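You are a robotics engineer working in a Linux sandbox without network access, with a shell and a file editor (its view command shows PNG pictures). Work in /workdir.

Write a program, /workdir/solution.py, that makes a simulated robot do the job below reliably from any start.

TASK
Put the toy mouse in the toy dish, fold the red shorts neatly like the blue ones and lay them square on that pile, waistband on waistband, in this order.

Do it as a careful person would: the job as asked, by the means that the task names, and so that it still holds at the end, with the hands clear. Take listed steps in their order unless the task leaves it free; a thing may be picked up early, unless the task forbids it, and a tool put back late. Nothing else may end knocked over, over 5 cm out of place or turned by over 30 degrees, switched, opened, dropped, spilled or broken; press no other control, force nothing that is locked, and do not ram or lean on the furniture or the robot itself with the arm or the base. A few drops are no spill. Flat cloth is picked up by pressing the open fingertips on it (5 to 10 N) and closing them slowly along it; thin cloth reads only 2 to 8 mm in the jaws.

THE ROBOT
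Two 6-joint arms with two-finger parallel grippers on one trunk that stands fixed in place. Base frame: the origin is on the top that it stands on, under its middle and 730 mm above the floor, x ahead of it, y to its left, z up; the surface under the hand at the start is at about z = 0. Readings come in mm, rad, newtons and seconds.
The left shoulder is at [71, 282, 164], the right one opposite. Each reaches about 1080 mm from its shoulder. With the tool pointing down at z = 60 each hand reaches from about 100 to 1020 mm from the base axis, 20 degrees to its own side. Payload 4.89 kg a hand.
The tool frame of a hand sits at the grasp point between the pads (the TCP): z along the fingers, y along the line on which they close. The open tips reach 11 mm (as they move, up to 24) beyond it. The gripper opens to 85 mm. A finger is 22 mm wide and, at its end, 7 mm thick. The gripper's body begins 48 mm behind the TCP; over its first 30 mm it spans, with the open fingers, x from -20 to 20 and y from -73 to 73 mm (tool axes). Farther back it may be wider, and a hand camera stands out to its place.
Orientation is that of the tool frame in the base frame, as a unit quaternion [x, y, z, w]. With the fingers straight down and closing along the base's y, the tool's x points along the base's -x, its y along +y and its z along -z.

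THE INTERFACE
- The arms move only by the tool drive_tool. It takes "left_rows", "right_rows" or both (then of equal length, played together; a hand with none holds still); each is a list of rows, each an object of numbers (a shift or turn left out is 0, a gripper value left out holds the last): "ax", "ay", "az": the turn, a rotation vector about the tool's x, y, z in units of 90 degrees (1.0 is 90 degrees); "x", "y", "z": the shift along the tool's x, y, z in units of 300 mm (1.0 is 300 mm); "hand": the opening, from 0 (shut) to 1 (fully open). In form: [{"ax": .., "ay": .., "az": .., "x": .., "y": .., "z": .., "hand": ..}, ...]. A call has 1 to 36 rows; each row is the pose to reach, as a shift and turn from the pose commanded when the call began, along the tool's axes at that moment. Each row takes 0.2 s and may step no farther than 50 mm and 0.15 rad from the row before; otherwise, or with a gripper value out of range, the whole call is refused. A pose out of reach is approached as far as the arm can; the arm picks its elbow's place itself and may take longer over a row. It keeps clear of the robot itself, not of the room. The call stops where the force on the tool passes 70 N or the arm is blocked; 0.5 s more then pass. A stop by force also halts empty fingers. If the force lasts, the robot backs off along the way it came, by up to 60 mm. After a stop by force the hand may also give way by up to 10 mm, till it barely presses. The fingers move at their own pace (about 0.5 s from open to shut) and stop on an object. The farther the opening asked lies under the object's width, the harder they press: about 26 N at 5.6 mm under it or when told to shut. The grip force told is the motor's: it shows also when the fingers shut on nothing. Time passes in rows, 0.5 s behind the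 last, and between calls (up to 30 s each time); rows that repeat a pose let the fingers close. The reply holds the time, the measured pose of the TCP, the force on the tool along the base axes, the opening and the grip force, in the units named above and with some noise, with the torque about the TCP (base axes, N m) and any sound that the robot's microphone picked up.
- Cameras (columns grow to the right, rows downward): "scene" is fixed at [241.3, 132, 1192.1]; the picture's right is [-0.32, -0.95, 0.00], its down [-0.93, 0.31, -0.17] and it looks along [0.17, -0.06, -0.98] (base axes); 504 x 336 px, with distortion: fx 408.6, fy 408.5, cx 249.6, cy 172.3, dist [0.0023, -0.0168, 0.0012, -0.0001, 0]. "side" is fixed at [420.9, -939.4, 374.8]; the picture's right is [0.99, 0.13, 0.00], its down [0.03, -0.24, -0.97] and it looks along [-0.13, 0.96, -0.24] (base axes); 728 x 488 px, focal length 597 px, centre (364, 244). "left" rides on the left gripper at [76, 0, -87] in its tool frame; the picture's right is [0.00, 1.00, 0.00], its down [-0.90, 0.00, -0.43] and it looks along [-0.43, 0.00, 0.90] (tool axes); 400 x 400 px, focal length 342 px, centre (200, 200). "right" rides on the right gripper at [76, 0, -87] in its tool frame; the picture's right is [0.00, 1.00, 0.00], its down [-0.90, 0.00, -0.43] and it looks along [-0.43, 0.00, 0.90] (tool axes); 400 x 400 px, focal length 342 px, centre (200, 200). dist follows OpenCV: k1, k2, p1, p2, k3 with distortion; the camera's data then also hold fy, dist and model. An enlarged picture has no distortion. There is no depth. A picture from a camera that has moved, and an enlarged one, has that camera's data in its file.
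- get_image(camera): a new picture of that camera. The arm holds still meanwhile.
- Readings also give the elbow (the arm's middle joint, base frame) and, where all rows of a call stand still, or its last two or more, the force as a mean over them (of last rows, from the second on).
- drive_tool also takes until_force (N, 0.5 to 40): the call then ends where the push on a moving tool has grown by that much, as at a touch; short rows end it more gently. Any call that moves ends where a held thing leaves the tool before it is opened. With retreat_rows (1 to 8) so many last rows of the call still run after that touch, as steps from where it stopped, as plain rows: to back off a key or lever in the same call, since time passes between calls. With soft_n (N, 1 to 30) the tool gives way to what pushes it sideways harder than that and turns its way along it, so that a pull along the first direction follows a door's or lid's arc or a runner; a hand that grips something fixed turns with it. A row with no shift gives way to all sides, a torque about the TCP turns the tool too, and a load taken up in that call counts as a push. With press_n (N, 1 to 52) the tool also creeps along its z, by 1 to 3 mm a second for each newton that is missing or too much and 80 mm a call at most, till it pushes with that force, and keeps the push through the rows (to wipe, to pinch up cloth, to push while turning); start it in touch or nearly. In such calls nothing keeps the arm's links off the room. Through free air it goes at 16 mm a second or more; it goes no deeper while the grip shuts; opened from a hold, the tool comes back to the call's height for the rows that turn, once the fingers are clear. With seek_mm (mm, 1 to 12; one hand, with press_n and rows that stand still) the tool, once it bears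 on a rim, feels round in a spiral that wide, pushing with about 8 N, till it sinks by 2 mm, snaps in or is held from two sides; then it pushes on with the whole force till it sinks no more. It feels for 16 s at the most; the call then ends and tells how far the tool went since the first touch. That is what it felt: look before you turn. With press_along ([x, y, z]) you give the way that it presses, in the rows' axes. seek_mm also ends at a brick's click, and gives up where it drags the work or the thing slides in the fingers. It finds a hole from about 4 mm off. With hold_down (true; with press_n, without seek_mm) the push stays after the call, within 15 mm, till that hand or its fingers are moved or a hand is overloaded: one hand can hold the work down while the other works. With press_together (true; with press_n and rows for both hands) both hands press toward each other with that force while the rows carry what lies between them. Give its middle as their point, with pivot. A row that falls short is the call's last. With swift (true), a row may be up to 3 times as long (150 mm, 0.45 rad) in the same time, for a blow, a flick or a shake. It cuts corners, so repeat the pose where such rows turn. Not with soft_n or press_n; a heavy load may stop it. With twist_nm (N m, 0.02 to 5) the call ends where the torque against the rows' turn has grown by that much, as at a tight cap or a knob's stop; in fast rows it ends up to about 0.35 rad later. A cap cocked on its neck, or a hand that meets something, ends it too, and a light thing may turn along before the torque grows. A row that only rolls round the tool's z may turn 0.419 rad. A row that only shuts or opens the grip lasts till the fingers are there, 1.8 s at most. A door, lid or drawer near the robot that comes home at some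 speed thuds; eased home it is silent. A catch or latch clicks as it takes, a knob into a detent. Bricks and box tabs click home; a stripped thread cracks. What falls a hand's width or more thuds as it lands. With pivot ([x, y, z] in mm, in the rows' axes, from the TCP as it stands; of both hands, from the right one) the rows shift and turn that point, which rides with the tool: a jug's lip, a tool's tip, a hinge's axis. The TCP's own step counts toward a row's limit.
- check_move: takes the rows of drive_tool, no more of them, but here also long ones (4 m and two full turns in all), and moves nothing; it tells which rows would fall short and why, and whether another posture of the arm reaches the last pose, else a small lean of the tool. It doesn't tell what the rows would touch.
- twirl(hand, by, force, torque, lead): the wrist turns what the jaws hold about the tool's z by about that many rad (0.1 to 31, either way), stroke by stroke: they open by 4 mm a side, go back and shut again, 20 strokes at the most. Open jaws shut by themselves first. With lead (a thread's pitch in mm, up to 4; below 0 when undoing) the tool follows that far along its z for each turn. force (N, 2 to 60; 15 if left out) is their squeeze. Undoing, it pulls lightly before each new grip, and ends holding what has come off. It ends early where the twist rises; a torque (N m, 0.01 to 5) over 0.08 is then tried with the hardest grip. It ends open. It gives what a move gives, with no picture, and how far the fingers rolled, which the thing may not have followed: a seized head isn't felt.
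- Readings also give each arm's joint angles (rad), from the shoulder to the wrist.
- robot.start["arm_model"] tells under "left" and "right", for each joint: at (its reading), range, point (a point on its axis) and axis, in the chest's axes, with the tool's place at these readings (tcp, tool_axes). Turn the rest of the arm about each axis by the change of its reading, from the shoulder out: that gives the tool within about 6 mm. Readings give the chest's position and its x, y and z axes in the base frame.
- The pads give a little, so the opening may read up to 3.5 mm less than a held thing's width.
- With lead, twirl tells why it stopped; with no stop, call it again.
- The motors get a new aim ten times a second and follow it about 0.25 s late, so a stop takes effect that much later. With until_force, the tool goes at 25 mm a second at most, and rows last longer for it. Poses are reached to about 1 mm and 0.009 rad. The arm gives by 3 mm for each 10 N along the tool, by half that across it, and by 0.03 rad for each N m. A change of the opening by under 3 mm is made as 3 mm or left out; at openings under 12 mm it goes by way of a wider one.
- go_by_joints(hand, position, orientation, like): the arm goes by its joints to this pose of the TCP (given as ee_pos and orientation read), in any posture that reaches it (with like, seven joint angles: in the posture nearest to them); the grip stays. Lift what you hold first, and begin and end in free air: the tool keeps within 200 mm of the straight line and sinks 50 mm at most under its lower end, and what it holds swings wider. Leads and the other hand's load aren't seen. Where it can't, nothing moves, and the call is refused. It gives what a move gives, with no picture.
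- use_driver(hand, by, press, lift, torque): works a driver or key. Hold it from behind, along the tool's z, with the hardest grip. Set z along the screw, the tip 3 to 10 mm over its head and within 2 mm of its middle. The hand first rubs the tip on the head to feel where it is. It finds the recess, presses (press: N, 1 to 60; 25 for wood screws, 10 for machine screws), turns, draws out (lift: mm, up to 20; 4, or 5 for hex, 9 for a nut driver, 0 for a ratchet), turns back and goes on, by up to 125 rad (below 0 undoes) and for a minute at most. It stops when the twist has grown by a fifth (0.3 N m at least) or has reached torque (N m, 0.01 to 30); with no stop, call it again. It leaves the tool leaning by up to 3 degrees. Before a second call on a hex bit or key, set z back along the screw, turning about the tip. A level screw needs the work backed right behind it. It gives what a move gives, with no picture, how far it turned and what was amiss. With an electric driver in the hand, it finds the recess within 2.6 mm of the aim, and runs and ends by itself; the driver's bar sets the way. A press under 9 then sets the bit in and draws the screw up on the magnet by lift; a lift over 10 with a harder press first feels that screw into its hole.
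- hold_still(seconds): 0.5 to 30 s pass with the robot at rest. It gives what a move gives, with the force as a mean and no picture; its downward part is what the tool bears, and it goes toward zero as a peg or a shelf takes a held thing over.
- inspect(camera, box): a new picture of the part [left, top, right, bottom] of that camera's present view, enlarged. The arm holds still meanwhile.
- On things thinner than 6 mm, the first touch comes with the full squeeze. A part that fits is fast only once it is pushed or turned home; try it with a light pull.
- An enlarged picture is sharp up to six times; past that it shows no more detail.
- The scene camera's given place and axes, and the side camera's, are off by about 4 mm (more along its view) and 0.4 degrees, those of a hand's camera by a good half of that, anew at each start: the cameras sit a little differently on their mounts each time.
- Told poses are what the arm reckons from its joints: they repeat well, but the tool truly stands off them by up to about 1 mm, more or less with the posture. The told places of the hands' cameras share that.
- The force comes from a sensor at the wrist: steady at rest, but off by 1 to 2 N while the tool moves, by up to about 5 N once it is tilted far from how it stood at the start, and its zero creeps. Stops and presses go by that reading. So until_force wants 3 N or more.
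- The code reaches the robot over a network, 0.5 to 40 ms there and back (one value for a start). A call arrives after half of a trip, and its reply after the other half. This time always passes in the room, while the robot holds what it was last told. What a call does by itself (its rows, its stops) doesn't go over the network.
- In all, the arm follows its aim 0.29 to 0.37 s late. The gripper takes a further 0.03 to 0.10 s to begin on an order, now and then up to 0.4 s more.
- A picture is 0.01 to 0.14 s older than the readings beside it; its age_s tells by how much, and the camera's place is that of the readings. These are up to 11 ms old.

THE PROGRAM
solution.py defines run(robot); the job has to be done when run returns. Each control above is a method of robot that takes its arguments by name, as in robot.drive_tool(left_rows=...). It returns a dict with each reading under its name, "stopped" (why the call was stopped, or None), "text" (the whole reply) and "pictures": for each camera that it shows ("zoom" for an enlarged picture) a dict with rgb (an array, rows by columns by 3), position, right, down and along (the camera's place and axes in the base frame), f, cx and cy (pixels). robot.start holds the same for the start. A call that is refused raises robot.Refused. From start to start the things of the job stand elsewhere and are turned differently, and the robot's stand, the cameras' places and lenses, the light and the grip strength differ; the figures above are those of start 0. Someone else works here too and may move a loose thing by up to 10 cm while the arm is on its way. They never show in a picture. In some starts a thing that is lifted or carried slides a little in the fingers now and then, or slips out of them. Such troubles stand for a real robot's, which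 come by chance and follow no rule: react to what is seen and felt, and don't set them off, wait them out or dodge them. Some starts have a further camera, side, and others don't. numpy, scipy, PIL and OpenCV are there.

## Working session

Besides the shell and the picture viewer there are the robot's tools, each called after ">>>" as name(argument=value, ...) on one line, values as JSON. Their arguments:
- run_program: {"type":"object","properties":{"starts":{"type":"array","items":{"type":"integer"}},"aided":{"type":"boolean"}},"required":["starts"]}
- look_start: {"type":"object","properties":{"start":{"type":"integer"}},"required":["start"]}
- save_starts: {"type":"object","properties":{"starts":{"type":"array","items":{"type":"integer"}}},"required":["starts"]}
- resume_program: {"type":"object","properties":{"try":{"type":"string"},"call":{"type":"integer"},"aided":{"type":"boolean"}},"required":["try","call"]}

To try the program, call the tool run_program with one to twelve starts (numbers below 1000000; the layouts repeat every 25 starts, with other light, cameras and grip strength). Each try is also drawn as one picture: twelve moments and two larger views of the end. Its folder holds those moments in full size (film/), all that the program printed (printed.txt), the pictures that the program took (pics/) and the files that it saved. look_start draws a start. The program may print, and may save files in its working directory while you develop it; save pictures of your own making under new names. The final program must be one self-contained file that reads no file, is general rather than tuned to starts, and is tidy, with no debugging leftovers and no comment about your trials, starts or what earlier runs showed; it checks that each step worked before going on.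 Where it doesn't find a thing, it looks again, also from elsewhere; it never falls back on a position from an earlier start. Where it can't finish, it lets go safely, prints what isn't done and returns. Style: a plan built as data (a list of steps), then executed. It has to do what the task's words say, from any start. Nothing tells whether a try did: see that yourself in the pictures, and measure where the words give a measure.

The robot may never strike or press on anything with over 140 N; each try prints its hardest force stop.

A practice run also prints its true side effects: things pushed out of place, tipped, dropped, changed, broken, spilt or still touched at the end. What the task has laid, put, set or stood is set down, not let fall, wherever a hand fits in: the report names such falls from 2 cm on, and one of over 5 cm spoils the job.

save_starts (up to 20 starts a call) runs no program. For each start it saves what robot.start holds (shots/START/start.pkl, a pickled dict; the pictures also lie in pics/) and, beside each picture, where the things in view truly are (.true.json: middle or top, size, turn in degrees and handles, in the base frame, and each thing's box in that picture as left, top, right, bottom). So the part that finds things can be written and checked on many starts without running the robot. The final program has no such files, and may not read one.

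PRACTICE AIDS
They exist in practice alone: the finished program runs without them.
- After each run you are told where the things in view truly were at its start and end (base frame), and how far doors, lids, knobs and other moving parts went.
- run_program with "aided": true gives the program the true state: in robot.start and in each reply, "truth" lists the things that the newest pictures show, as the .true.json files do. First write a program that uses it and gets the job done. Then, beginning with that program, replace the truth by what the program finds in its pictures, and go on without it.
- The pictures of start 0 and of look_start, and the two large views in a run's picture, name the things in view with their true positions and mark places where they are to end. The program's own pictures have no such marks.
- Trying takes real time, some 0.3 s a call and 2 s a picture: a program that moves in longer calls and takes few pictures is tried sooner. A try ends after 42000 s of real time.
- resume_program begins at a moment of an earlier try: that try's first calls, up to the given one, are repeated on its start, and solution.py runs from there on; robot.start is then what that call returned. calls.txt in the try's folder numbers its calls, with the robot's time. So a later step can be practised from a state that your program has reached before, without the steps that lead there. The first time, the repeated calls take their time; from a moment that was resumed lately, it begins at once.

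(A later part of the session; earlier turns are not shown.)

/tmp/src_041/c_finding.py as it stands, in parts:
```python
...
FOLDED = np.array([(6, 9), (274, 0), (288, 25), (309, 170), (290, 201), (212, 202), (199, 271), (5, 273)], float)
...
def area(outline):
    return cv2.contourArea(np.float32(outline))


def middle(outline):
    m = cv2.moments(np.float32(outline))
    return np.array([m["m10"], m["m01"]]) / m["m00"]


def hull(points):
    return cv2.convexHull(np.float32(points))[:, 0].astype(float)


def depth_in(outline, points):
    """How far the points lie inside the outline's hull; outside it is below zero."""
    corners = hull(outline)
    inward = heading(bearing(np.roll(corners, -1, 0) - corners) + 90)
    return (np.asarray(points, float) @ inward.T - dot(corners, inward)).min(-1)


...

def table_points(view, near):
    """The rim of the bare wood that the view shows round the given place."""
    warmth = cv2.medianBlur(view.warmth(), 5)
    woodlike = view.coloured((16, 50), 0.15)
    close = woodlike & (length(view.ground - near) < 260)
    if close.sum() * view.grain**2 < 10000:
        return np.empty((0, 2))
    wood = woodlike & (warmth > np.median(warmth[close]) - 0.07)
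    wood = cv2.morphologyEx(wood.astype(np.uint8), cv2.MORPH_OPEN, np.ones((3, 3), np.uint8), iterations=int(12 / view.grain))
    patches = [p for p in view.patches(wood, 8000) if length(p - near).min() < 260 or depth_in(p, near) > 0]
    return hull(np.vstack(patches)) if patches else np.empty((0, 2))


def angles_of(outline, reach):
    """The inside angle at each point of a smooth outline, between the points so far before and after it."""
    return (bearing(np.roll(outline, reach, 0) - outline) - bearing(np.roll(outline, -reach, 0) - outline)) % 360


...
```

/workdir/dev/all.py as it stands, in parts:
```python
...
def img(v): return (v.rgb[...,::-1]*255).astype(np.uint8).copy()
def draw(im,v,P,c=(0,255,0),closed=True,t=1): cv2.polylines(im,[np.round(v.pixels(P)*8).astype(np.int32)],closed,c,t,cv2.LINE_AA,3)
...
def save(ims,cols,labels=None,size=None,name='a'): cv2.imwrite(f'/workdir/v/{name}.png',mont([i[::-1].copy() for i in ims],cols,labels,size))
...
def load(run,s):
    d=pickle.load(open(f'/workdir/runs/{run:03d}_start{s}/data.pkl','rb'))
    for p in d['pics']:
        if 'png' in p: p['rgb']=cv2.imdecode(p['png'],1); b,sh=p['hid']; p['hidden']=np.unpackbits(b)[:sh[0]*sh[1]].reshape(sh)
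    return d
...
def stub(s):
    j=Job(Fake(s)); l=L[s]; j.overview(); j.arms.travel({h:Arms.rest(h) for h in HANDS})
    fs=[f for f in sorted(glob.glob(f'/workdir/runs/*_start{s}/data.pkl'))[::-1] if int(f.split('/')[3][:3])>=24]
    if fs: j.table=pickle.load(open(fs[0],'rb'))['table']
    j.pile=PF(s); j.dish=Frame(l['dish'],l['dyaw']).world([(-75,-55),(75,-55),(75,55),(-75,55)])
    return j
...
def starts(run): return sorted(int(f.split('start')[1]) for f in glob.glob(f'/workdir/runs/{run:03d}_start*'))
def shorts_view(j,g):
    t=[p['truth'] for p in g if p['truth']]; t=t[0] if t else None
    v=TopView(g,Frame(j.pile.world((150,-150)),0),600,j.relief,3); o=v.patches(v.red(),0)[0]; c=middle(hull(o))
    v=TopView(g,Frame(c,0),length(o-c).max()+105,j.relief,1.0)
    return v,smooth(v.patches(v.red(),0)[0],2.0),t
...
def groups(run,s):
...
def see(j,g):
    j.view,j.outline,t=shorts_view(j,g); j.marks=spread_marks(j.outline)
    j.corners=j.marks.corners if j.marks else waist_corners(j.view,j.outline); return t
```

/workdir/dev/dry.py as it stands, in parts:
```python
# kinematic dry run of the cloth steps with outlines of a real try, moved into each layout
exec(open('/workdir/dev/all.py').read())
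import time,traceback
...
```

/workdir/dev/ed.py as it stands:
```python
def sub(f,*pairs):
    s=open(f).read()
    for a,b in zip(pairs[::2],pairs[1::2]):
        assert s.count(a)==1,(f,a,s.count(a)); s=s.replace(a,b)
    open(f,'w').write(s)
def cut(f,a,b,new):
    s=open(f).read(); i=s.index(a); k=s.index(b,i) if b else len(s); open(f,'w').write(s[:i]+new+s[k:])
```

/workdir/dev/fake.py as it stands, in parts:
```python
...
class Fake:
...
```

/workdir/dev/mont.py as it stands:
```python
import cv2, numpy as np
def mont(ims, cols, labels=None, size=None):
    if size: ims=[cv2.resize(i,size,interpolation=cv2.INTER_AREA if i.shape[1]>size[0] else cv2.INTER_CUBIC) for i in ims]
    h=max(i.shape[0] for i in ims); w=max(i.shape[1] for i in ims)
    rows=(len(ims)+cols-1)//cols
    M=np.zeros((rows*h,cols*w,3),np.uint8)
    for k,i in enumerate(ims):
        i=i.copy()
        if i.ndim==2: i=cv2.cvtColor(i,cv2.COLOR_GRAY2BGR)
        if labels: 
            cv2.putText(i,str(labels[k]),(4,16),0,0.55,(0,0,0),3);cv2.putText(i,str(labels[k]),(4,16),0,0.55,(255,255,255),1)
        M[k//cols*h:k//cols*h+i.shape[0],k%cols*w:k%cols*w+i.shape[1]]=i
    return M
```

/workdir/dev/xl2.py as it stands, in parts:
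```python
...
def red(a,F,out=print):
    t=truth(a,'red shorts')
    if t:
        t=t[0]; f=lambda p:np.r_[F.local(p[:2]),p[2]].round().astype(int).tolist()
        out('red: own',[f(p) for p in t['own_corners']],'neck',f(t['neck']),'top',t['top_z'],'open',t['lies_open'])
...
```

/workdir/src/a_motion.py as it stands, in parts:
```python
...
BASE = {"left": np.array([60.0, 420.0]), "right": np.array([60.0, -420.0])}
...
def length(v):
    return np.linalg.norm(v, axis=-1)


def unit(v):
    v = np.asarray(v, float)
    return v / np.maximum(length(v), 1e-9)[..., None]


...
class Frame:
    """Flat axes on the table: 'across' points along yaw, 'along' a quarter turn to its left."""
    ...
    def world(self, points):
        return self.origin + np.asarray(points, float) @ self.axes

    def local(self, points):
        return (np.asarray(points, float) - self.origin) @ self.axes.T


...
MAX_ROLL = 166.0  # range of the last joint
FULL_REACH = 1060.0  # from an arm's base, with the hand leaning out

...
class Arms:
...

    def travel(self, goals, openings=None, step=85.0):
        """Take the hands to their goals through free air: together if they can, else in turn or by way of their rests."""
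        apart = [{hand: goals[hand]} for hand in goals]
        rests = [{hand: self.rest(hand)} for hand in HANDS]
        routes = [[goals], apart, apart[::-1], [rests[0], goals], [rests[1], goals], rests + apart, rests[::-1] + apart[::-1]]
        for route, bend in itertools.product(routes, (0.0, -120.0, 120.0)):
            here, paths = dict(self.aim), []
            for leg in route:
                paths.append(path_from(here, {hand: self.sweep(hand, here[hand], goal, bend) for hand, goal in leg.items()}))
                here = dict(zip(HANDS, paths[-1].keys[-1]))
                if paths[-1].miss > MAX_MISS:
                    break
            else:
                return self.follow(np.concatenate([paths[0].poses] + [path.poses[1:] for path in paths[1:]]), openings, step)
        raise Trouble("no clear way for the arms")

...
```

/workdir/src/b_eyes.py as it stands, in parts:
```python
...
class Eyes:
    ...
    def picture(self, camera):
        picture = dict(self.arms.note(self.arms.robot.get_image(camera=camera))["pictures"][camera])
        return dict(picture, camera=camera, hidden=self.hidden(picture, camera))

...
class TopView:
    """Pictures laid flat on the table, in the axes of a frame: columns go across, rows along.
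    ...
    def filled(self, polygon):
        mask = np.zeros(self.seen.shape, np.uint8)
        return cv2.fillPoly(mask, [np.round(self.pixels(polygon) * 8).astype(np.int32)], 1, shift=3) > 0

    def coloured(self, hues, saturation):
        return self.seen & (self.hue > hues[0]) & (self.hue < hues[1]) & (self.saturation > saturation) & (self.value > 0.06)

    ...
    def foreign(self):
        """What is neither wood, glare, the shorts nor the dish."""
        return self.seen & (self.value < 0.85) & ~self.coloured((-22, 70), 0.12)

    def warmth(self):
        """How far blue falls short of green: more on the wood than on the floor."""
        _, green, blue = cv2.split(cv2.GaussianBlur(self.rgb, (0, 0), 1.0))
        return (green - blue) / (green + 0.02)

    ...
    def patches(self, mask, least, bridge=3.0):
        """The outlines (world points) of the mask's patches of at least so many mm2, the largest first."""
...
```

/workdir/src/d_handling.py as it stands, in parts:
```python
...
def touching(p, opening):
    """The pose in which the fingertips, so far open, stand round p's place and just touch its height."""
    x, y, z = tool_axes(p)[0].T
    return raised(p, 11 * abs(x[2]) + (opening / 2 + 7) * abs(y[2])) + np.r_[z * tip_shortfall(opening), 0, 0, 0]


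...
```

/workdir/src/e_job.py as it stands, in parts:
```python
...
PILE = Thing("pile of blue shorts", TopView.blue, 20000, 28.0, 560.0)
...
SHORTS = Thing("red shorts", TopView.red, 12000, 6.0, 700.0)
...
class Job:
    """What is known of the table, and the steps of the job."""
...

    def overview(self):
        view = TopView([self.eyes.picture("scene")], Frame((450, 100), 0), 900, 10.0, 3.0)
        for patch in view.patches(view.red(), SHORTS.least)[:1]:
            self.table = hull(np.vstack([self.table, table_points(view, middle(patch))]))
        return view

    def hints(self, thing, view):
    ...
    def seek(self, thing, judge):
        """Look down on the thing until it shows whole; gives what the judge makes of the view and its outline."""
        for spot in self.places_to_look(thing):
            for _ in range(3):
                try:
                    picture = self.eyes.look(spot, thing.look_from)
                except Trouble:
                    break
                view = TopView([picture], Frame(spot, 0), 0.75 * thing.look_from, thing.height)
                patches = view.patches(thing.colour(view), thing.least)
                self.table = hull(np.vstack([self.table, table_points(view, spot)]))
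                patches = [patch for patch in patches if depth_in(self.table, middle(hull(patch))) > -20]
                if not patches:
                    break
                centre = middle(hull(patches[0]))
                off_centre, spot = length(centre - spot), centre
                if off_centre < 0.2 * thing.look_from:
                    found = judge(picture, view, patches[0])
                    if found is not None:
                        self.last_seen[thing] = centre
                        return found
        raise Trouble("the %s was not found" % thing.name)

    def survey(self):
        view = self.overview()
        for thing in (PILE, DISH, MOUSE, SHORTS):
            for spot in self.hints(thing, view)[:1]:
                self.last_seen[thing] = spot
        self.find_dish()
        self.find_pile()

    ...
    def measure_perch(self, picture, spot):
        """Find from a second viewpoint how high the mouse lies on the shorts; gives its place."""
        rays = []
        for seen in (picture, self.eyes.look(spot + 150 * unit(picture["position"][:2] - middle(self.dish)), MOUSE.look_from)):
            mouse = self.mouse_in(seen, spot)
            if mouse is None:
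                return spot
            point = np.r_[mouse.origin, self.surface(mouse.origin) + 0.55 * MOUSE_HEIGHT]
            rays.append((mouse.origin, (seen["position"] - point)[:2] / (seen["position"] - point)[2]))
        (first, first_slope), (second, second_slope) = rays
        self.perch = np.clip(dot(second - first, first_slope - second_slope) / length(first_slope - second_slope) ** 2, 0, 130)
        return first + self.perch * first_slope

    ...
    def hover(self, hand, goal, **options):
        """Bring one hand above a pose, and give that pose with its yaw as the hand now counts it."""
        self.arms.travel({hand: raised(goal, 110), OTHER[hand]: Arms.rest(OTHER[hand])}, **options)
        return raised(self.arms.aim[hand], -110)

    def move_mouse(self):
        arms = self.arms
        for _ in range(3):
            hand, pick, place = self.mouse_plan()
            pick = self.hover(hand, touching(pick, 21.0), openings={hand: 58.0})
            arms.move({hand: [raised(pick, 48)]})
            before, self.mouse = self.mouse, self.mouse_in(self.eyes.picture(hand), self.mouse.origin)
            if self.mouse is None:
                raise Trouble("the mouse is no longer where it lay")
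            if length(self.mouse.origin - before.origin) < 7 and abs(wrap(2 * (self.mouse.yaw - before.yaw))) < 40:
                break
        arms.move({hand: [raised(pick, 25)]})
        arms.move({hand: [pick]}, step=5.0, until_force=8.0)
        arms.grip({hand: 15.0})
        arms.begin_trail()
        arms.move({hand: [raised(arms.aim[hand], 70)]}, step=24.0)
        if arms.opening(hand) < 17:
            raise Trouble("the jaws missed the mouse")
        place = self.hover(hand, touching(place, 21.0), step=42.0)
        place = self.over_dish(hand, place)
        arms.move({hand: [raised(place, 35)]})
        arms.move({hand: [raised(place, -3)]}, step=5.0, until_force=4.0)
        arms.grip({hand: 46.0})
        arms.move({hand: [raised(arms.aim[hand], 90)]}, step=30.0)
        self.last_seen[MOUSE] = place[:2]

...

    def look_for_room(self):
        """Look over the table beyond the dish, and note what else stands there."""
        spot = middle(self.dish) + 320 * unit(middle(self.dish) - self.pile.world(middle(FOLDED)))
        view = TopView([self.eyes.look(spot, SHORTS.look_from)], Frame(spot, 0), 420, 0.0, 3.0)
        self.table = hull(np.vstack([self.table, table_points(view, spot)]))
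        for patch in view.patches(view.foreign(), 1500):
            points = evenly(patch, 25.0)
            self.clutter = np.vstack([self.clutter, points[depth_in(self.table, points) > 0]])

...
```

>>> run_program(starts=[21], aided=true)

```text
start 21: the program ran to its end; ended at 244 s after 151 calls; force stops 0; side effects: none; picture: runs/046_start21/film.png
truly, at the start (base frame, mm): toy mouse middle [503.0, 955.0, 45.0], turned 127.0 degrees; toy dish top [512.0, 166.0, 4.0], turned 119.0 degrees; red shorts middle [368.0, 549.0, 34.0], its own corners (two of the hem, then the upper outer ends) [[414.0, 542.0, 1.0], [395.0, 670.0, 1.0], [292.0, 661.0, 5.0], [276.0, 512.0, 2.0]], the middle of its top edge [342.0, 623.0, 1.0], 18% lying open; folded blue shorts middle [462.0, 954.0, 24.0], turned 3.0 degrees; folded blue shorts middle [475.0, 936.0, 8.0], turned 0.0 degrees; toy dish middle [512.0, 166.0, 15.0], turned 119.0 degrees
truly, at the end (base frame, mm): toy mouse middle [513.0, 159.0, 17.0], turned -60.0 degrees; toy dish top [512.0, 166.0, 4.0], turned 119.0 degrees; red shorts middle [538.0, -178.0, 17.0], its own corners (two of the hem, then the upper outer ends) [[303.0, -106.0, 3.0], [338.0, -67.0, 2.0], [764.0, -182.0, 8.0], [739.0, -224.0, -9.0]], the middle of its top edge [737.0, -227.0, 31.0], 29% lying open; label feeder middle [384.0, -510.0, 40.0], turned 90.0 degrees; treat box middle [552.0, -555.0, 18.0], turned 93.0 degrees; toy fish middle [555.0, -467.0, 13.0], turned 175.0 degrees; catnip tin middle [655.0, -555.0, 20.0], turned 90.0 degrees
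Could not carry the mouse to the dish: a move ended short (stopped in row 17 (left hand): the held thing left the tool; the commanded pose is now the measured one).
Could not lay the shorts leg on leg in line with the pile: no clear way for the arms.
Could not bring both waist corners into view: no waist corner shows.
Stopped: it did not work to bring both waist corners into view.
Not done: fold the red shorts onto the pile.
move_m move_m open_u (l2.9) spread (l5.0 r4.3) drape (l4.3 r8.3) (r6.8) open_u
L21 r -66..419 w -1117..-863 t243
real 699 s
```

```bash
cd /workdir; grep -n "left the tool" -A4 runs/046_start21/log.txt | cut -c1-220 | head -8; grep -A26 "STEP drape" runs/046_start21/log.txt | tail -13| cut -c1-200; python3 dev/vw.py 46 all 5
```

```text
21:18 t25.3(22) travel<hover<move_mouse stopped in row 17 (left hand): the held thing left the tool; | l [647, 637, 189, 147, 0, 0] F[-0.7  0.1  0.2] o14.8 | r [433, -635, 360, 45, 0, 0] F[0.  0.2 0.6] o85.3
22-RELEASE ('left', 'right') [14.8, 85.3] span 1290
23-19 t26.6(23) grip<release<release  | l [647, 637, 189, 147, 0, 0] F[-0.5  0.2  0.5] o45.7 | r [433, -635, 359, 45, 0, 0] F[0.  0.2 0.7] o46.1
24-20 t27.9(24) release<release<put_back  | l [647, 637, 259, 147, 0, 0] F[-0.5 -0.5  0.4] o45.7 | r [433, -635, 429, 45, 0, 0] F[ 0.   0.4 -0.3] o46.1
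25-21 t30.8(26) travel<look<seek  | l [493, 973, 348, -150, 13, -22] F[ 0.  -0.3  0.7] o85.3 | r [432, -635, 359, 45, 0, 0] F[ 0.6  0.1 -0.3] o46.1
123 t192.6(499) pinch<pinched<take  | l [337, -182, 25, 86, 0, 0] F[ 0.8  0.1 -0.7] o4.3 | r [736, -216, 23, 86, 0, 0] F[-0.3  1.  -0.3] o8.3
124 t193.5(505) pinch_anew<take<drape  | l [337, -183, 26, 86, 0, 0] F[ 0.8  0.4 -0.8] o4.3 | r [737, -216, 7, 86, 0, 0] F[-0.6  0.8  2. ] o8.3
125 t194.7(513) grip<pinch_anew<take  | l [337, -183, 26, 86, 0, 0] F[ 0.8  0.  -1. ] o4.3 | r [736, -216, 7, 86, 0, 0] F[-0.4  0.8  1. ] o53.6
126 t195.6(518) pinch_anew<take<drape  | l [337, -183, 26, 86, 0, 0] F[ 0.7  0.3 -0.8] o4.3 | r [737, -216, 37, 86, 0, 0] F[0.2 0.5 0. ] o53.6
127 t196.7(525) approach<pinch_anew<take  | l [337, -183, 26, 86, 0, 0] F[ 0.8  0.4 -0.8] o4.3 | r [734, -212, -2, 86, 0, 0] F[-0.7  0.1  5. ] o54.0
128 t197.7(532) pinch<pinched<pinch_anew  | l [337, -183, 26, 86, 0, 0] F[ 1.1  0.2 -0.9] o4.3 | r [734, -212, -2, 86, 0, 0] F[-1.6  0.2  8.3] o54.0
129 t200.2(550) pinch<pinched<pinch_anew  | l [337, -183, 26, 86, 0, 0] F[ 0.6  0.  -0.6] o4.3 | r [734, -212, 2, 86, 0, 0] F[0.6 1.1 6.6] o16.9
130 t201.7(562) pinch<pinched<pinch_anew  | l [337, -183, 26, 86, 0, 0] F[ 0.4  0.3 -0.6] o4.3 | r [734, -212, 24, 86, 0, 0] F[-1.1  1.5 -0.9] o6.8
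131 t206.5(597) hang_and_lay<drape<act  | l [399, 150, 354, 64, 0, 0] F[ 0.4  0.  -1.3] o4.3 | r [748, -16, 353, 64, 5, 4] F[-0.9  1.  -0.9] o6.8
132 t211.2(637) put_back<carry_out  | l [337, -182, 26, 86, 0, 0] F[1.8 0.1 1.1] o4.3 | r [736, -213, 9, 86, 0, 0] F[-1.7  1.6 19.4] o6.8
RELEASE ('left', 'right') [4.3, 6.8] span 398
133 t214.5(667) grip<release<release  | l [337, -182, 25, 86, 0, 0] F[0.1 0.1 0.6] o46.1 | r [736, -211, 11, 86, 0, 0] F[0.1 0.6 1.9] o45.7
134 t215.8(676) release<release<put_back  | l [337, -183, 95, 85, -2, -2] F[ 0.2  0.7 -0.3] o46.1 | r [734, -212, 69, 86, 1, 1] F[0.  1.1 0.4] o45.7
```

View /workdir/v/a.png

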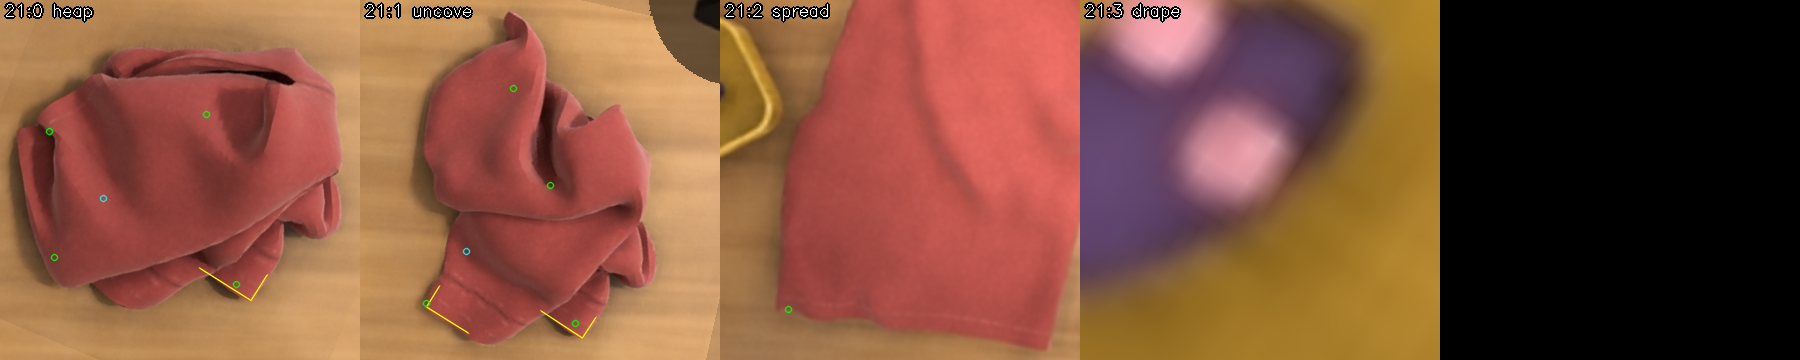

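View /workdir/runs/046_start21/film.png

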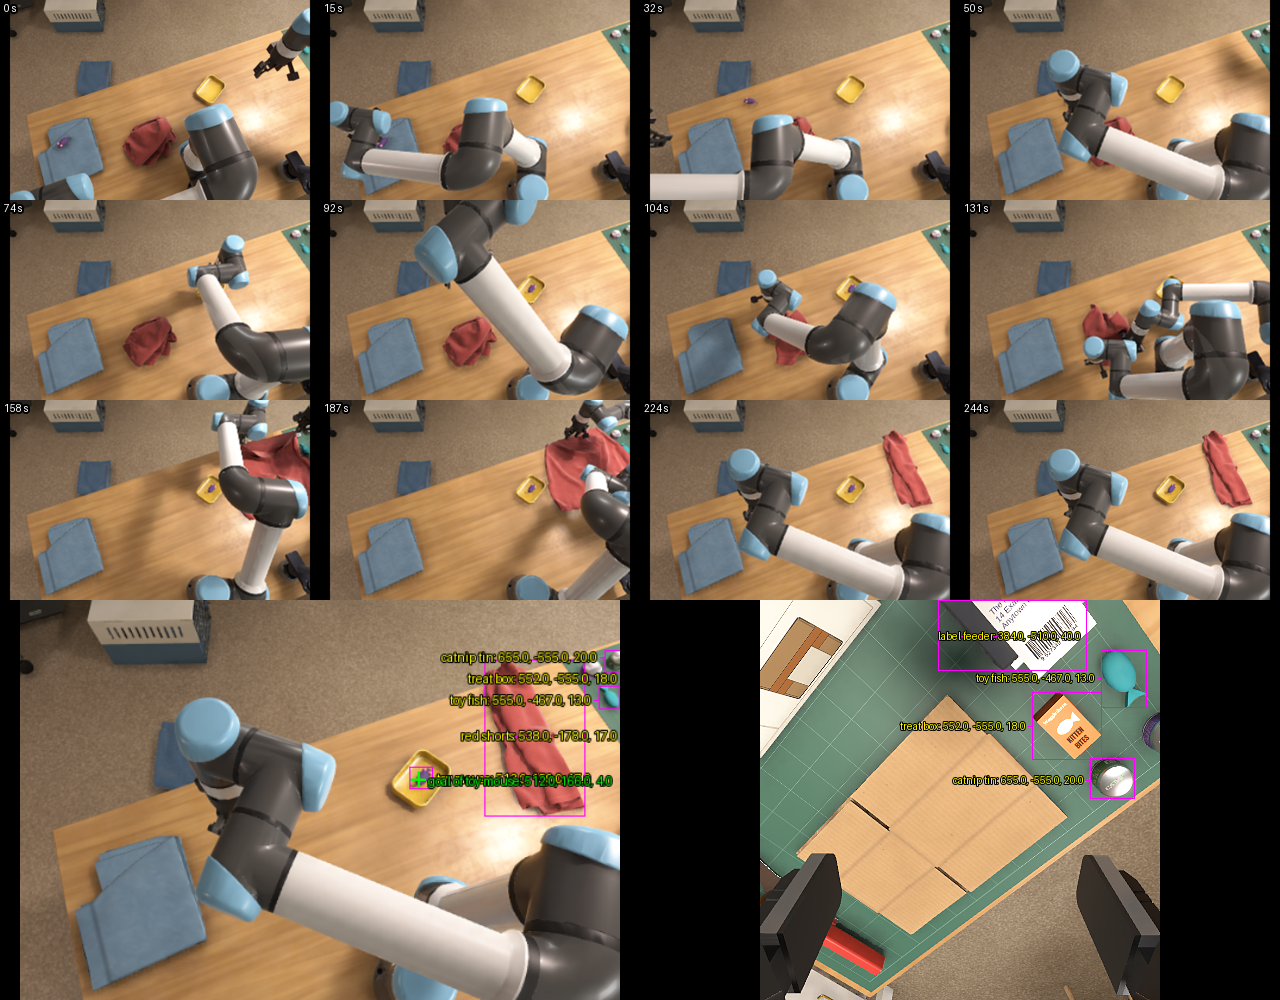

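```bash
cd /workdir; sed -i 's/v=TopView(g,Frame(j.pile.world((150,-150)),0),600,j.relief,3)/v=TopView(g,Frame(j.pile.world((150,-450)),0),1000,j.relief,4)/' dev/all.py; python3 - <<'E'
exec(open('/workdir/dev/all.py').read())
d=load(46,21); P=Frame(*d['pile']); ims=[]; print(P.local(d['table']).round().tolist())
for p in d['pics']:
    if 'look_for_room' in p['by']:
        spot=middle(d['dish']) + 320 * unit(middle(d['dish']) - P.world(middle(FOLDED)))
        v=TopView([p],Frame(spot,P.yaw-90),420,0.0,1.5); im=img(v); im[~v.seen]//=3
        draw(im,v,d['table']); draw(im,v,table_points(v,spot),(0,255,255))
        for q in v.patches(v.foreign(),1500): draw(im,v,q,(0,0,255))
        ims.append(im); w=cv2.medianBlur(v.warmth(),5); ims.append(cv2.applyColorMap(np.uint8(np.clip(w*600,0,255)),cv2.COLORMAP_JET))
j,G=groups(46,21); see(j,G[2][1]); v=TopView(G[2][1],Frame(spot,P.yaw-90),420,0.0,1.5); ims.append(img(v))
save(ims,3)
E
```

```text
[[992.0, -336.0], [989.0, -333.0], [417.0, 286.0], [371.0, 295.0], [-4.0, 312.0], [-70.0, 315.0], [-101.0, 308.0], [-107.0, 306.0], [-188.0, 268.0], [-270.0, 225.0], [-272.0, 220.0], [-349.0, 12.0], [-425.0, -305.0], [-426.0, -330.0], [-354.0, -874.0], [-302.0, -1216.0], [351.0, -1329.0], [377.0, -1330.0], [380.0, -1329.0], [401.0, -1318.0], [570.0, -1230.0], [674.0, -1176.0], [987.0, -369.0], [991.0, -360.0]]Traceback (most recent call last):
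  File "<stdin>", line 10, in <module>
NameError: name 'spot' is not defined
```

View /workdir/v/a.png

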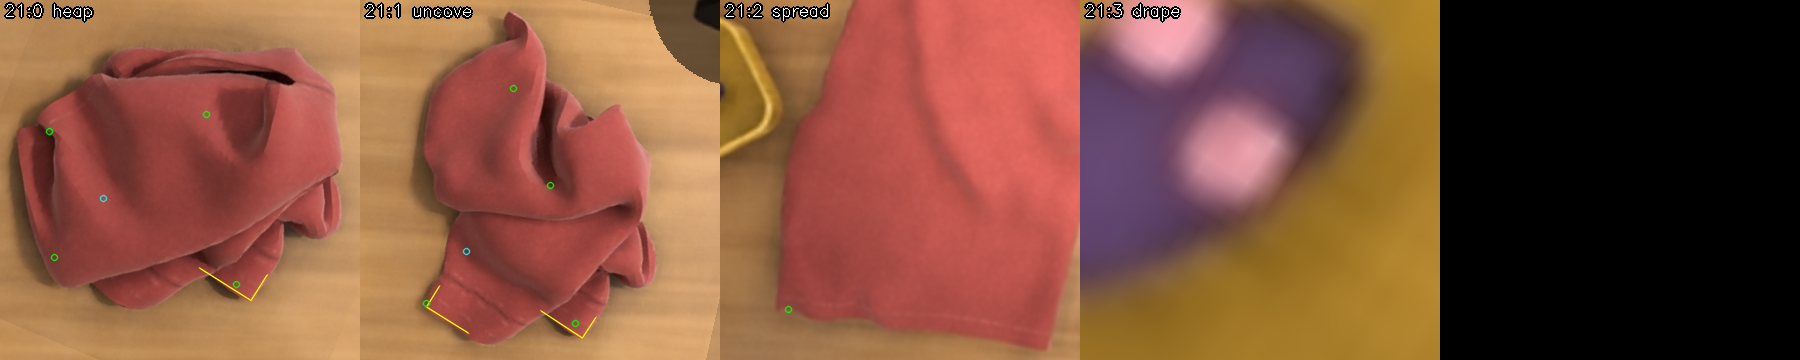

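```bash
cd /workdir; python3 - <<'E'
exec(open('/workdir/dev/ed.py').read())
cut('src/c_finding.py','def table_points(view, near):','def angles_of','''def table_points(view, known):
    """The rim of the bare wood that the view shows in and round a part of it (a mask) that is known to be table."""
    warmth = cv2.medianBlur(view.warmth(), 5)
    woodlike = view.coloured((16, 50), 0.15)
    if (woodlike & known).sum() * view.grain**2 < 10000:
        return np.empty((0, 2))
    wood = woodlike & (warmth > np.median(warmth[woodlike & known]) - 0.07)
    wood = cv2.morphologyEx(wood.astype(np.uint8), cv2.MORPH_OPEN, np.ones((3, 3), np.uint8), iterations=int(12 / view.grain))
    patches = [patch for patch in view.patches(wood, 8000) if (view.filled(patch) & known).any()]
    return hull(np.vstack(patches)) if patches else np.empty((0, 2))


''')
f='src/e_job.py'
sub(f,'''        view = TopView([self.eyes.picture("scene")], Frame((450, 100), 0), 900, 10.0, 3.0)
        for patch in view.patches(view.red(), SHORTS.least)[:1]:
            self.table = hull(np.vstack([self.table, table_points(view, middle(patch))]))
        return view
''','''        return TopView([self.eyes.picture("scene")], Frame((450, 100), 0), 900, 10.0, 3.0)

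    def widen_table(self, view, spot):
        """Add the wood that the view shows to the table; its colour is taken from the known part round the spot."""
        known = view.filled(self.table) & (length(view.ground - spot) < 260)
        self.table = hull(np.vstack([self.table, table_points(view, known)]))
''',
'''                self.table = hull(np.vstack([self.table, table_points(view, spot)]))
                patches''','''                self.widen_table(view, spot)
                patches''',
'''        self.table = hull(np.vstack([self.table, table_points(view, spot)]))
        for patch''','''        self.widen_table(view, spot)
        for patch''',
'''        view = self.overview()
        for thing in (PILE''','''        view = self.overview()
        for heap in view.patches(view.red(), SHORTS.least / 4)[:1]:
            self.table = hull(np.vstack([self.table, heap, table_points(view, length(view.ground - middle(heap)) < 260)]))
        for thing in (PILE''')
sub('dev/all.py',"j.overview(); j.arms.travel","j.arms.travel")
E
cat > dev/tbl.py <<'E'
exec(open('/workdir/dev/all.py').read())
for run in map(int,sys.argv[1:]):
  for s in starts(run):
    d=load(run,s); P=Frame(*d['pile']); j=Job(Fake(s%25)); n=0
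    for p in d['pics']:
        if 'overview' in p['by'] and n==0:
            view=TopView([p], Frame((450, 100), 0), 900, 10.0, 3.0); n=1
            for heap in view.patches(view.red(), SHORTS.least / 4)[:1]:
                j.table = hull(np.vstack([j.table, heap, table_points(view, length(view.ground - middle(heap)) < 260)]))
        elif 'seek' in p['by'] and 'judge' not in p['by'] and p['camera']!='scene':
            c=np.array(p['position']); a=np.array(p['along']); spot=(c-a*c[2]/a[2])[:2]
            j.widen_table(TopView([p],Frame(spot,0),0.75*c[2],20.),spot)
    f=lambda t:'%d..%d %d..%d a%d'%(P.local(t)[:,0].min(),P.local(t)[:,0].max(),P.local(t)[:,1].min(),P.local(t)[:,1].max(),area(t)/1e4)
    print(run,s,'old',f(d['table']),'new',f(j.table))
E
python3 dev/tbl.py 46 41 38
```

```text
46 21 old -426..991 -1330..314 a176 new -417..424 -1218..307 a112
41 2 old -486..388 -879..339 a96 new -486..388 -879..335 a95
41 6 old -454..439 -838..344 a81 new -454..436 -838..339 a80
41 7 old -523..397 -876..377 a93 new -523..394 -876..377 a92
41 10 old -404..547 -916..361 a91 new -404..530 -880..356 a87
41 17 old -419..539 -965..366 a98 new -419..531 -965..366 a97
41 30 old -519..1055 -1137..839 a241 new -492..516 -1067..412 a114
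41 33 old -516..434 -803..422 a92 new -512..433 -803..422 a92
41 37 old -382..473 -938..334 a91 new -382..466 -938..332 a90
41 44 old -524..399 -991..358 a93 new -514..393 -997..357 a93
41 45 old -334..530 -1035..346 a107 new -331..530 -1035..341 a106
41 48 old -565..446 -801..445 a89 new -559..446 -748..445 a86
41 49 old -484..414 -930..349 a95 new -484..408 -895..344 a92
38 2 old -785..1200 -924..736 a237 new -488..1205 -931..740 a212
38 3 old -390..485 -949..322 a89 new -390..485 -949..322 a87
38 4 old -375..484 -902..342 a89 new -375..476 -835..342 a86
38 6 old -454..447 -841..342 a83 new -454..441 -841..337 a81
38 7 old -523..399 -872..382 a93 new -523..395 -872..382 a92
38 10 old -405..548 -897..358 a93 new -405..531 -884..354 a88
38 11 old -389..458 -929..359 a88 new -389..458 -929..355 a87
38 13 old -383..485 -849..332 a87 new -379..485 -849..329 a86
38 15 old -388..477 -856..342 a84 new -379..469 -856..336 a82
38 16 old -468..484 -798..393 a87 new -459..484 -798..392 a86
38 17 old -420..538 -963..367 a98 new -420..530 -963..367 a97
38 18 old -634..474 -890..392 a104 new -634..476 -890..398 a103
```

```bash
cd /workdir; python3 - <<'E'
exec(open('/workdir/dev/all.py').read())
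run,s=38,2
d=load(run,s); P=Frame(*d['pile']); j=Job(Fake(s%25)); n=0; ims=[];lab=[]
for p in d['pics']:
    a0=area(j.table)
    if 'overview' in p['by'] and n==0:
        view=TopView([p], Frame((450, 100), 0), 900, 10.0, 3.0); n=1
        for heap in view.patches(view.red(), SHORTS.least / 4)[:1]:
            j.table = hull(np.vstack([j.table, heap, table_points(view, length(view.ground - middle(heap)) < 260)]))
    elif 'seek' in p['by'] and 'judge' not in p['by'] and p['camera']!='scene':
        c=np.array(p['position']); a=np.array(p['along']); spot=(c-a*c[2]/a[2])[:2]
        view=TopView([p],Frame(spot,0),0.75*c[2],20.); j.widen_table(view,spot)
    else: continue
    if area(j.table)>a0+50000:
        im=img(view); draw(im,view,j.table); ims.append(im); w=cv2.medianBlur(view.warmth(),5); ims.append(cv2.applyColorMap(np.uint8(np.clip(w*600,0,255)),cv2.COLORMAP_JET)); lab+=[p['camera']+str(p['call']),'%d'%(area(j.table)/1e4)]
save(ims,4,lab,(400,400))
E
```

```text
(no output)
```

View /workdir/v/a.png

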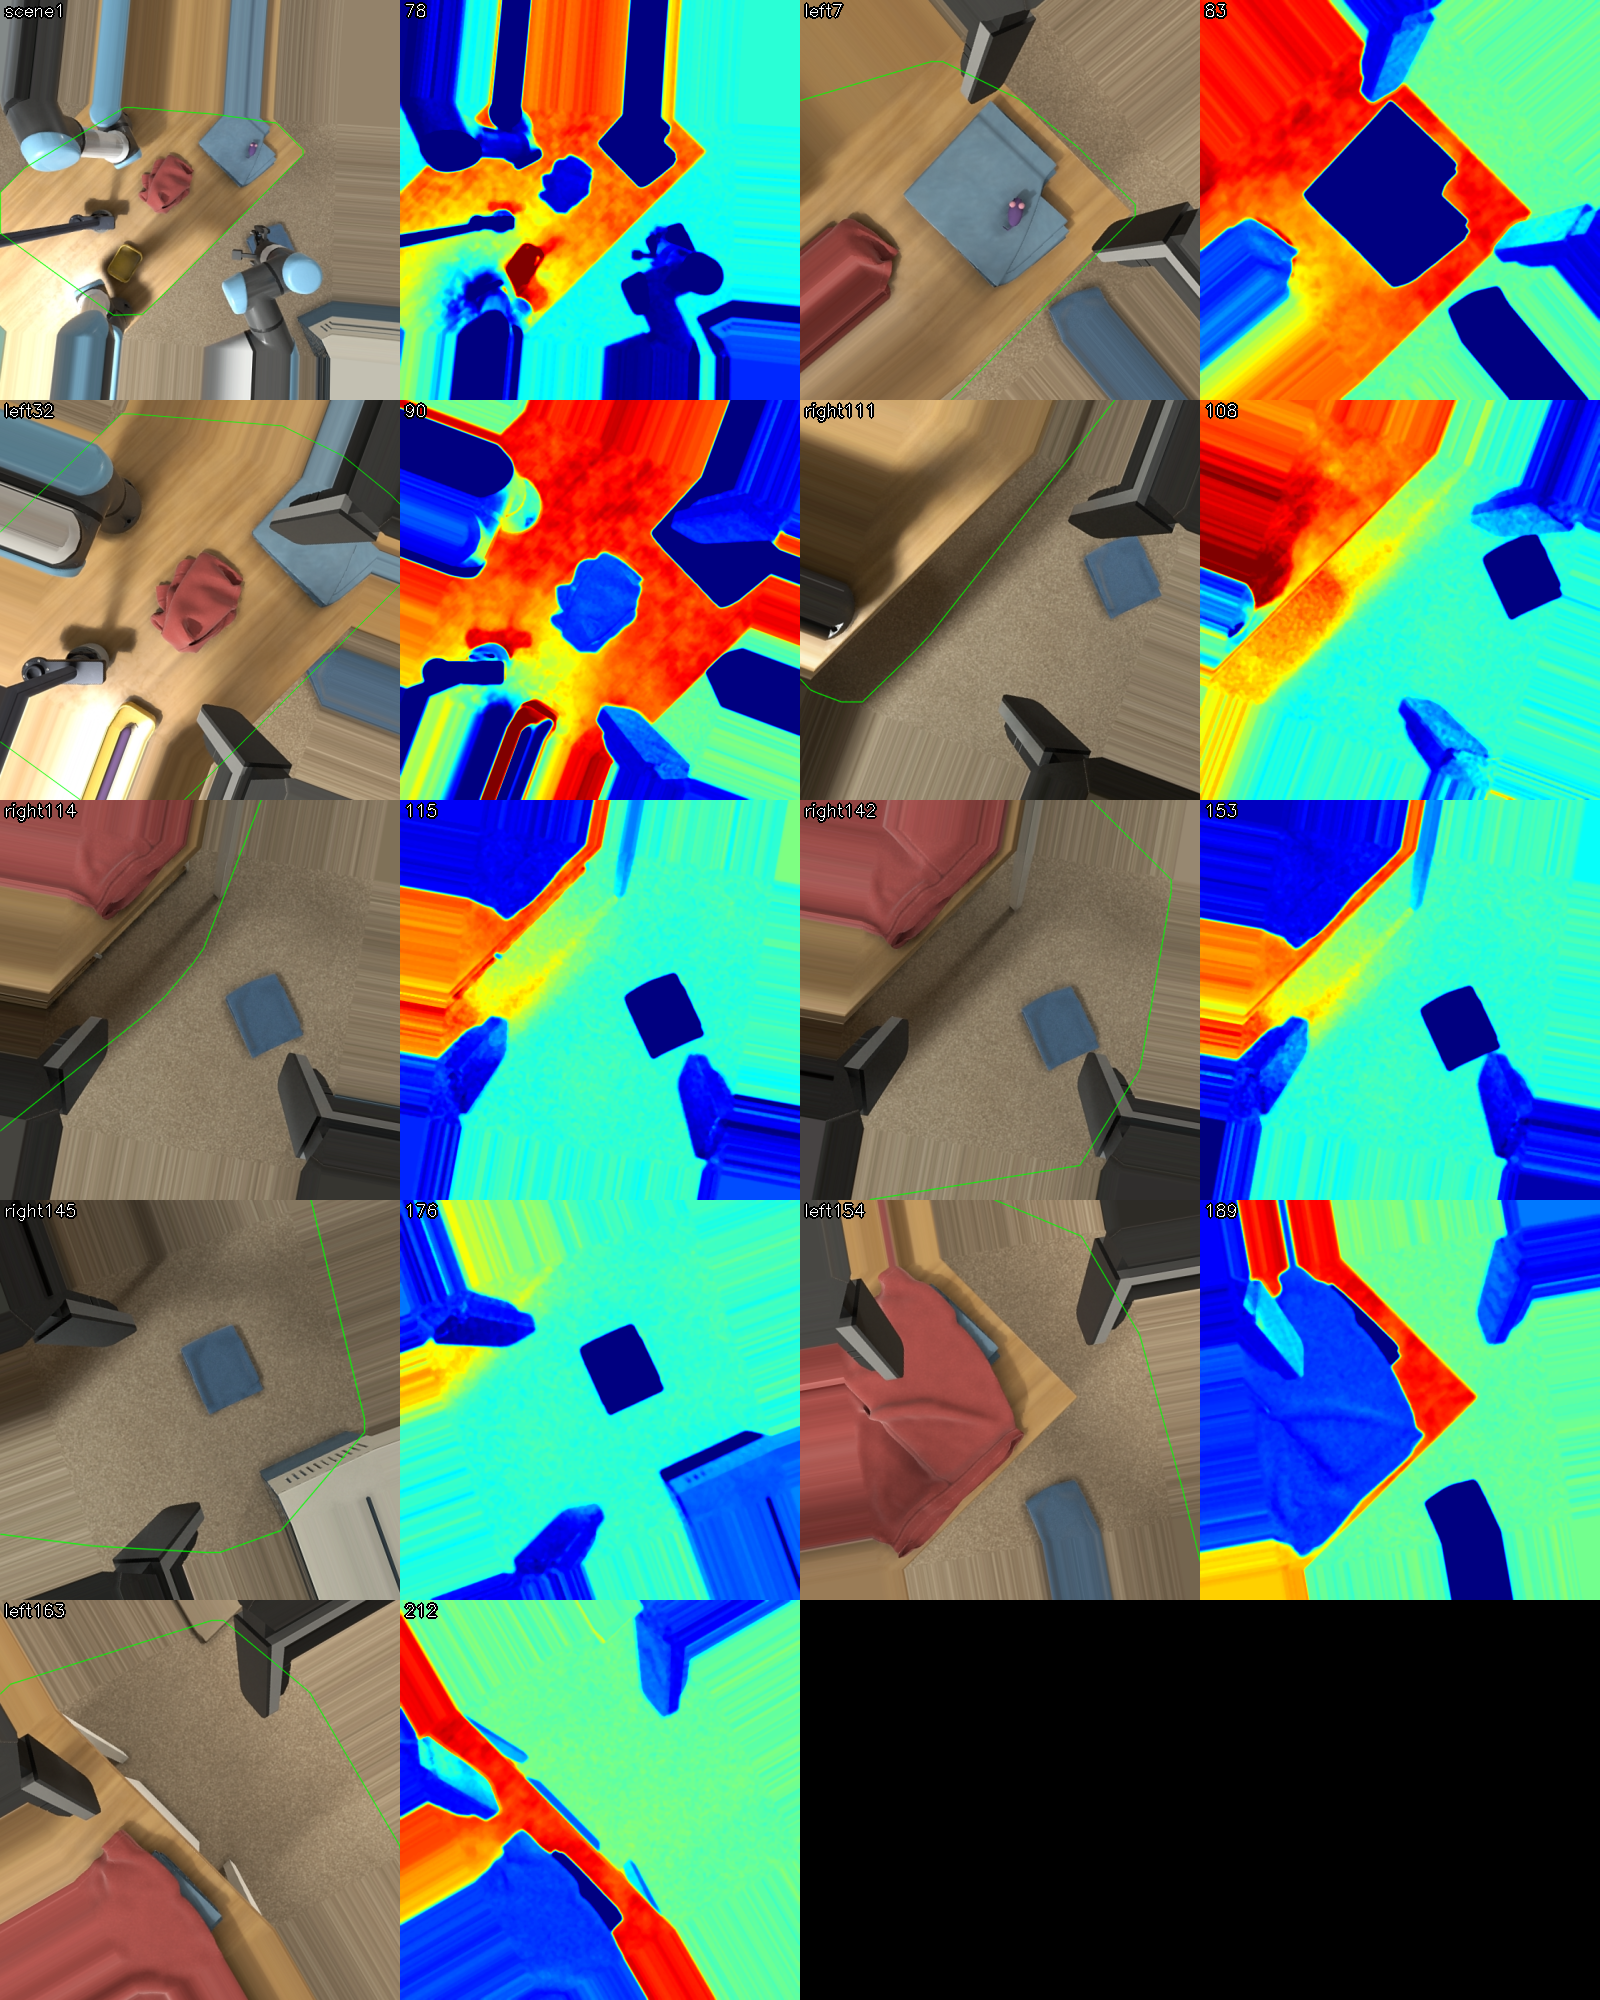

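```bash
cd /workdir; python3 - <<'E'
exec(open('/workdir/dev/ed.py').read())
f='src/e_job.py'
sub(f,'''    def widen_table(self, view, spot):
        """Add the wood that the view shows to the table; its colour is taken from the known part round the spot."""
        known = view.filled(self.table) & (length(view.ground - spot) < 260)
        self.table = hull(np.vstack([self.table, table_points(view, known)]))
''','''    def wider_table(self, view, spot):
        """The table with the wood that the view shows; its colour is taken from the known part round the spot."""
        known = view.filled(self.table) & (length(view.ground - spot) < 260)
        return hull(np.vstack([self.table, table_points(view, known)]))
''',
'''                patches = view.patches(thing.colour(view), thing.least)
                self.widen_table(view, spot)
                patches = [patch for patch in patches if depth_in(self.table, middle(hull(patch))) > -20]
''','''                table = self.wider_table(view, spot)
                patches = [patch for patch in view.patches(thing.colour(view), thing.least)
                           if depth_in(table, middle(hull(patch))) > -20]
''',
'''                        self.last_seen[thing] = centre
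''','''                        self.last_seen[thing] = centre
                        if depth_in(self.table, centre) > 100:
                            self.table = table
''',
'''        self.widen_table(view, spot)
        for patch''','''        self.table = self.wider_table(view, spot)
        for patch''',
'''        place = self.hover(hand, touching(place, 21.0), step=42.0)
''','''        ends = np.array([pick[:2], place[:2]]) - BASE[hand]
        straight = length(ends.mean(0)) - length(ends).mean()
        place = self.hover(hand, touching(place, 21.0), step=42.0, bends=(straight, straight / 2, 0.0, 120.0))
''')
sub('src/a_motion.py','FULL_REACH = 1060.0','FULL_REACH = 1030.0','def travel(self, goals, openings=None, step=85.0):','def travel(self, goals, openings=None, step=85.0, bends=(0.0, -120.0, 120.0)):','itertools.product(routes, (0.0, -120.0, 120.0))','itertools.product(routes, bends)')
E
cat dev/drym.py | head -30; python3 - <<'E'
exec(open('/workdir/dev/all.py').read())
for run in (41,38):
  for s in starts(run):
    d=load(run,s); j=Job(Fake(s%25)); P=Frame(*d['pile'])
    view=TopView([d['pics'][0]], Frame((450, 100), 0), 900, 10.0, 3.0)
    for heap in view.patches(view.red(), SHORTS.least / 4)[:1]:
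        t= hull(np.vstack([j.table, heap, table_points(view, length(view.ground - middle(heap)) < 260)]))
    print(s,'pile %d dish %d heap %d'%(depth_in(t,P.world(middle(FOLDED))),depth_in(t,middle(d['dish'])),depth_in(t,middle(heap))),end=' | ')
E
```

```text
exec(open('/workdir/dev/dry.py').read())
rng=np.random.default_rng(1)
for s in map(int,sys.argv[1:]):
    row=[]
    for k in range(8):
        j=stub(s); l=L[s]; t=[t for f in glob.glob(f'/workdir/shots/{s}/pics/*true.json') for t in (lambda d:d if isinstance(d,list) else d['things'])(json.load(open(f))) if t['name']=='toy mouse'][0]; j.mouse=Frame(np.array([v for k,v in t.items() if 'mid' in k or 'cent' in k][0][:2])+rng.normal(0,3 if k<4 else 40,2),t['yaw']+rng.normal(0,3 if k<4 else 40)); j.dish=j.dish+rng.normal(0,3 if k<6 else 50,2)
        j.eyes.picture=lambda h:None; j.mouse_in=lambda p,sp:j.mouse; j.over_dish=lambda h,p:p; j.arms.opening=lambda h:20
        try:
            h,pick,place=j.mouse_plan(); j.move_mouse(); row.append('%s%d'%(h[0],length(pick[4:])))
        except Trouble as t: row.append('FAIL(%s %s)'%(str(t)[:8],[f.name for f in traceback.extract_tb(t.__traceback__)][2:4]))
    print(s,*row,flush=True)
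2 pile 132 dish 206 heap 334 | 6 pile 188 dish 98 heap 365 | 7 pile 197 dish 187 heap 387 | 10 pile 158 dish -198 heap 334 | 17 pile 182 dish 133 heap 367 | 30 pile 183 dish 69 heap 362 | 33 pile 230 dish 82 heap 415 | 37 pile 199 dish 210 heap 324 | 44 pile 190 dish -25 heap 378 | 45 pile 193 dish 183 heap 384 | 48 pile 197 dish 46 heap 395 | 49 pile 176 dish -39 heap 398 | 2 pile 131 dish 206 heap 334 | 3 pile 175 dish 84 heap 349 | 4 pile 193 dish 108 heap 353 | 6 pile 184 dish 98 heap 365 | 7 pile 201 dish 187 heap 387 | 10 pile 157 dish -198 heap 334 | 11 pile 171 dish 144 heap 359 | 13 pile 178 dish 202 heap 349 | 15 pile 163 dish 102 heap 343 | 16 pile 198 dish 103 heap 288 | 17 pile 184 dish 133 heap 367 | 18 pile 151 dish 101 heap 363 | 
```

```bash
cd /workdir; python3 - <<'E'
exec(open('/workdir/dev/ed.py').read())
f='src/e_job.py'
sub(f,'''its colour is taken from the known part round the spot."""
        known = view.filled(self.table) & (length(view.ground - spot) < 260)
        return hull(np.vstack([self.table, table_points(view, known)]))
''','''its colour is taken round the spot, on the known part if possible."""
        near = length(view.ground - spot) < 260
        known = near & view.filled(self.table)
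        return hull(np.vstack([self.table, table_points(view, known if known.sum() > 0.25 * near.sum() else near)]))
''','''                        self.last_seen[thing] = centre
                        if depth_in(self.table, centre) > 100:
                            self.table = table
''','''                        self.last_seen[thing], self.table = centre, table
''')
sub('src/c_finding.py','def table_points(view, known):\n    """The rim of the bare wood that the view shows in and round a part of it (a mask) that is known to be table."""','def table_points(view, known):\n    """The rim of the bare wood that the view shows in and round a part of it (a mask) that is mostly table."""')
sub('dev/tbl.py','j.widen_table(TopView([p],Frame(spot,0),0.75*c[2],20.),spot)','j.table=j.wider_table(TopView([p],Frame(spot,0),0.75*c[2],20.),spot)')
E
python3 dev/tbl.py 46 41 | cut -d' ' -f1,2,7-; python3 dev/drym.py $(seq 0 24) | grep -c FAIL; python3 dev/dry.py 21; dev/full.sh | tail -1
```

```text
46 21 new -417..424 -1235..307 a113
41 2 new -486..388 -879..335 a95
41 6 new -454..436 -838..339 a80
41 7 new -523..394 -876..377 a92
41 10 new -404..548 -897..356 a90
41 17 new -419..531 -965..366 a97
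41 30 new -492..516 -1067..412 a114
41 33 new -512..433 -803..422 a92
41 37 new -382..466 -938..332 a90
41 44 new -514..393 -997..357 a93
41 45 new -331..530 -1035..341 a106
41 48 new -559..446 -748..445 a86
41 49 new -484..408 -895..344 a92
0
setback 170.00000000000003 [  148.7 -1065. ] -30.0
True False
21 w0 | l m0 w0 | lr m8 w9 | l m0 w0 | lr m1 w2 | l m0 w6 | l m0 w0 10s
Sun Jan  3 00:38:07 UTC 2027
```

>>> run_program(starts=[21], aided=true)

```text
start 21: the program ran to its end; ended at 310 s after 158 calls; force stops 0; side effects: none; picture: runs/047_start21/film.png
truly, at the start (base frame, mm): toy mouse middle [503.0, 955.0, 45.0], turned 127.0 degrees; toy dish top [512.0, 166.0, 4.0], turned 119.0 degrees; red shorts middle [368.0, 549.0, 34.0], its own corners (two of the hem, then the upper outer ends) [[414.0, 542.0, 1.0], [395.0, 670.0, 1.0], [292.0, 661.0, 5.0], [276.0, 512.0, 2.0]], the middle of its top edge [342.0, 623.0, 1.0], 18% lying open; folded blue shorts middle [462.0, 954.0, 24.0], turned 3.0 degrees; folded blue shorts middle [475.0, 936.0, 8.0], turned 0.0 degrees; toy dish middle [512.0, 166.0, 15.0], turned 119.0 degrees
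truly, at the end (base frame, mm): toy mouse middle [515.0, 160.0, 17.0], turned -60.0 degrees; toy dish top [512.0, 166.0, 4.0], turned 119.0 degrees; red shorts middle [456.0, 756.0, 21.0], its own corners (two of the hem, then the upper outer ends) [[596.0, 963.0, 33.0], [610.0, 975.0, 36.0], [501.0, 559.0, 35.0], [466.0, 543.0, 1.0]], the middle of its top edge [359.0, 532.0, 27.0], 46% lying open; label feeder middle [384.0, -510.0, 40.0], turned 90.0 degrees; treat box middle [552.0, -555.0, 18.0], turned 93.0 degrees; toy fish middle [553.0, -465.0, 13.0], turned 175.0 degrees; catnip tin middle [655.0, -555.0, 20.0], turned 90.0 degrees
Stopped: it did not work to draw the legs up onto the pile.
Not done: fold the red shorts onto the pile.
move_m open_u (l2.9) spread (l4.3 r3.6) close_ (l3.2) drape (l4.0 r7.6) (r5.0) draw_l (l2.5) draw_l (l2.9)
L21 r 4..318 w -293..186 t310
real 934 s
```

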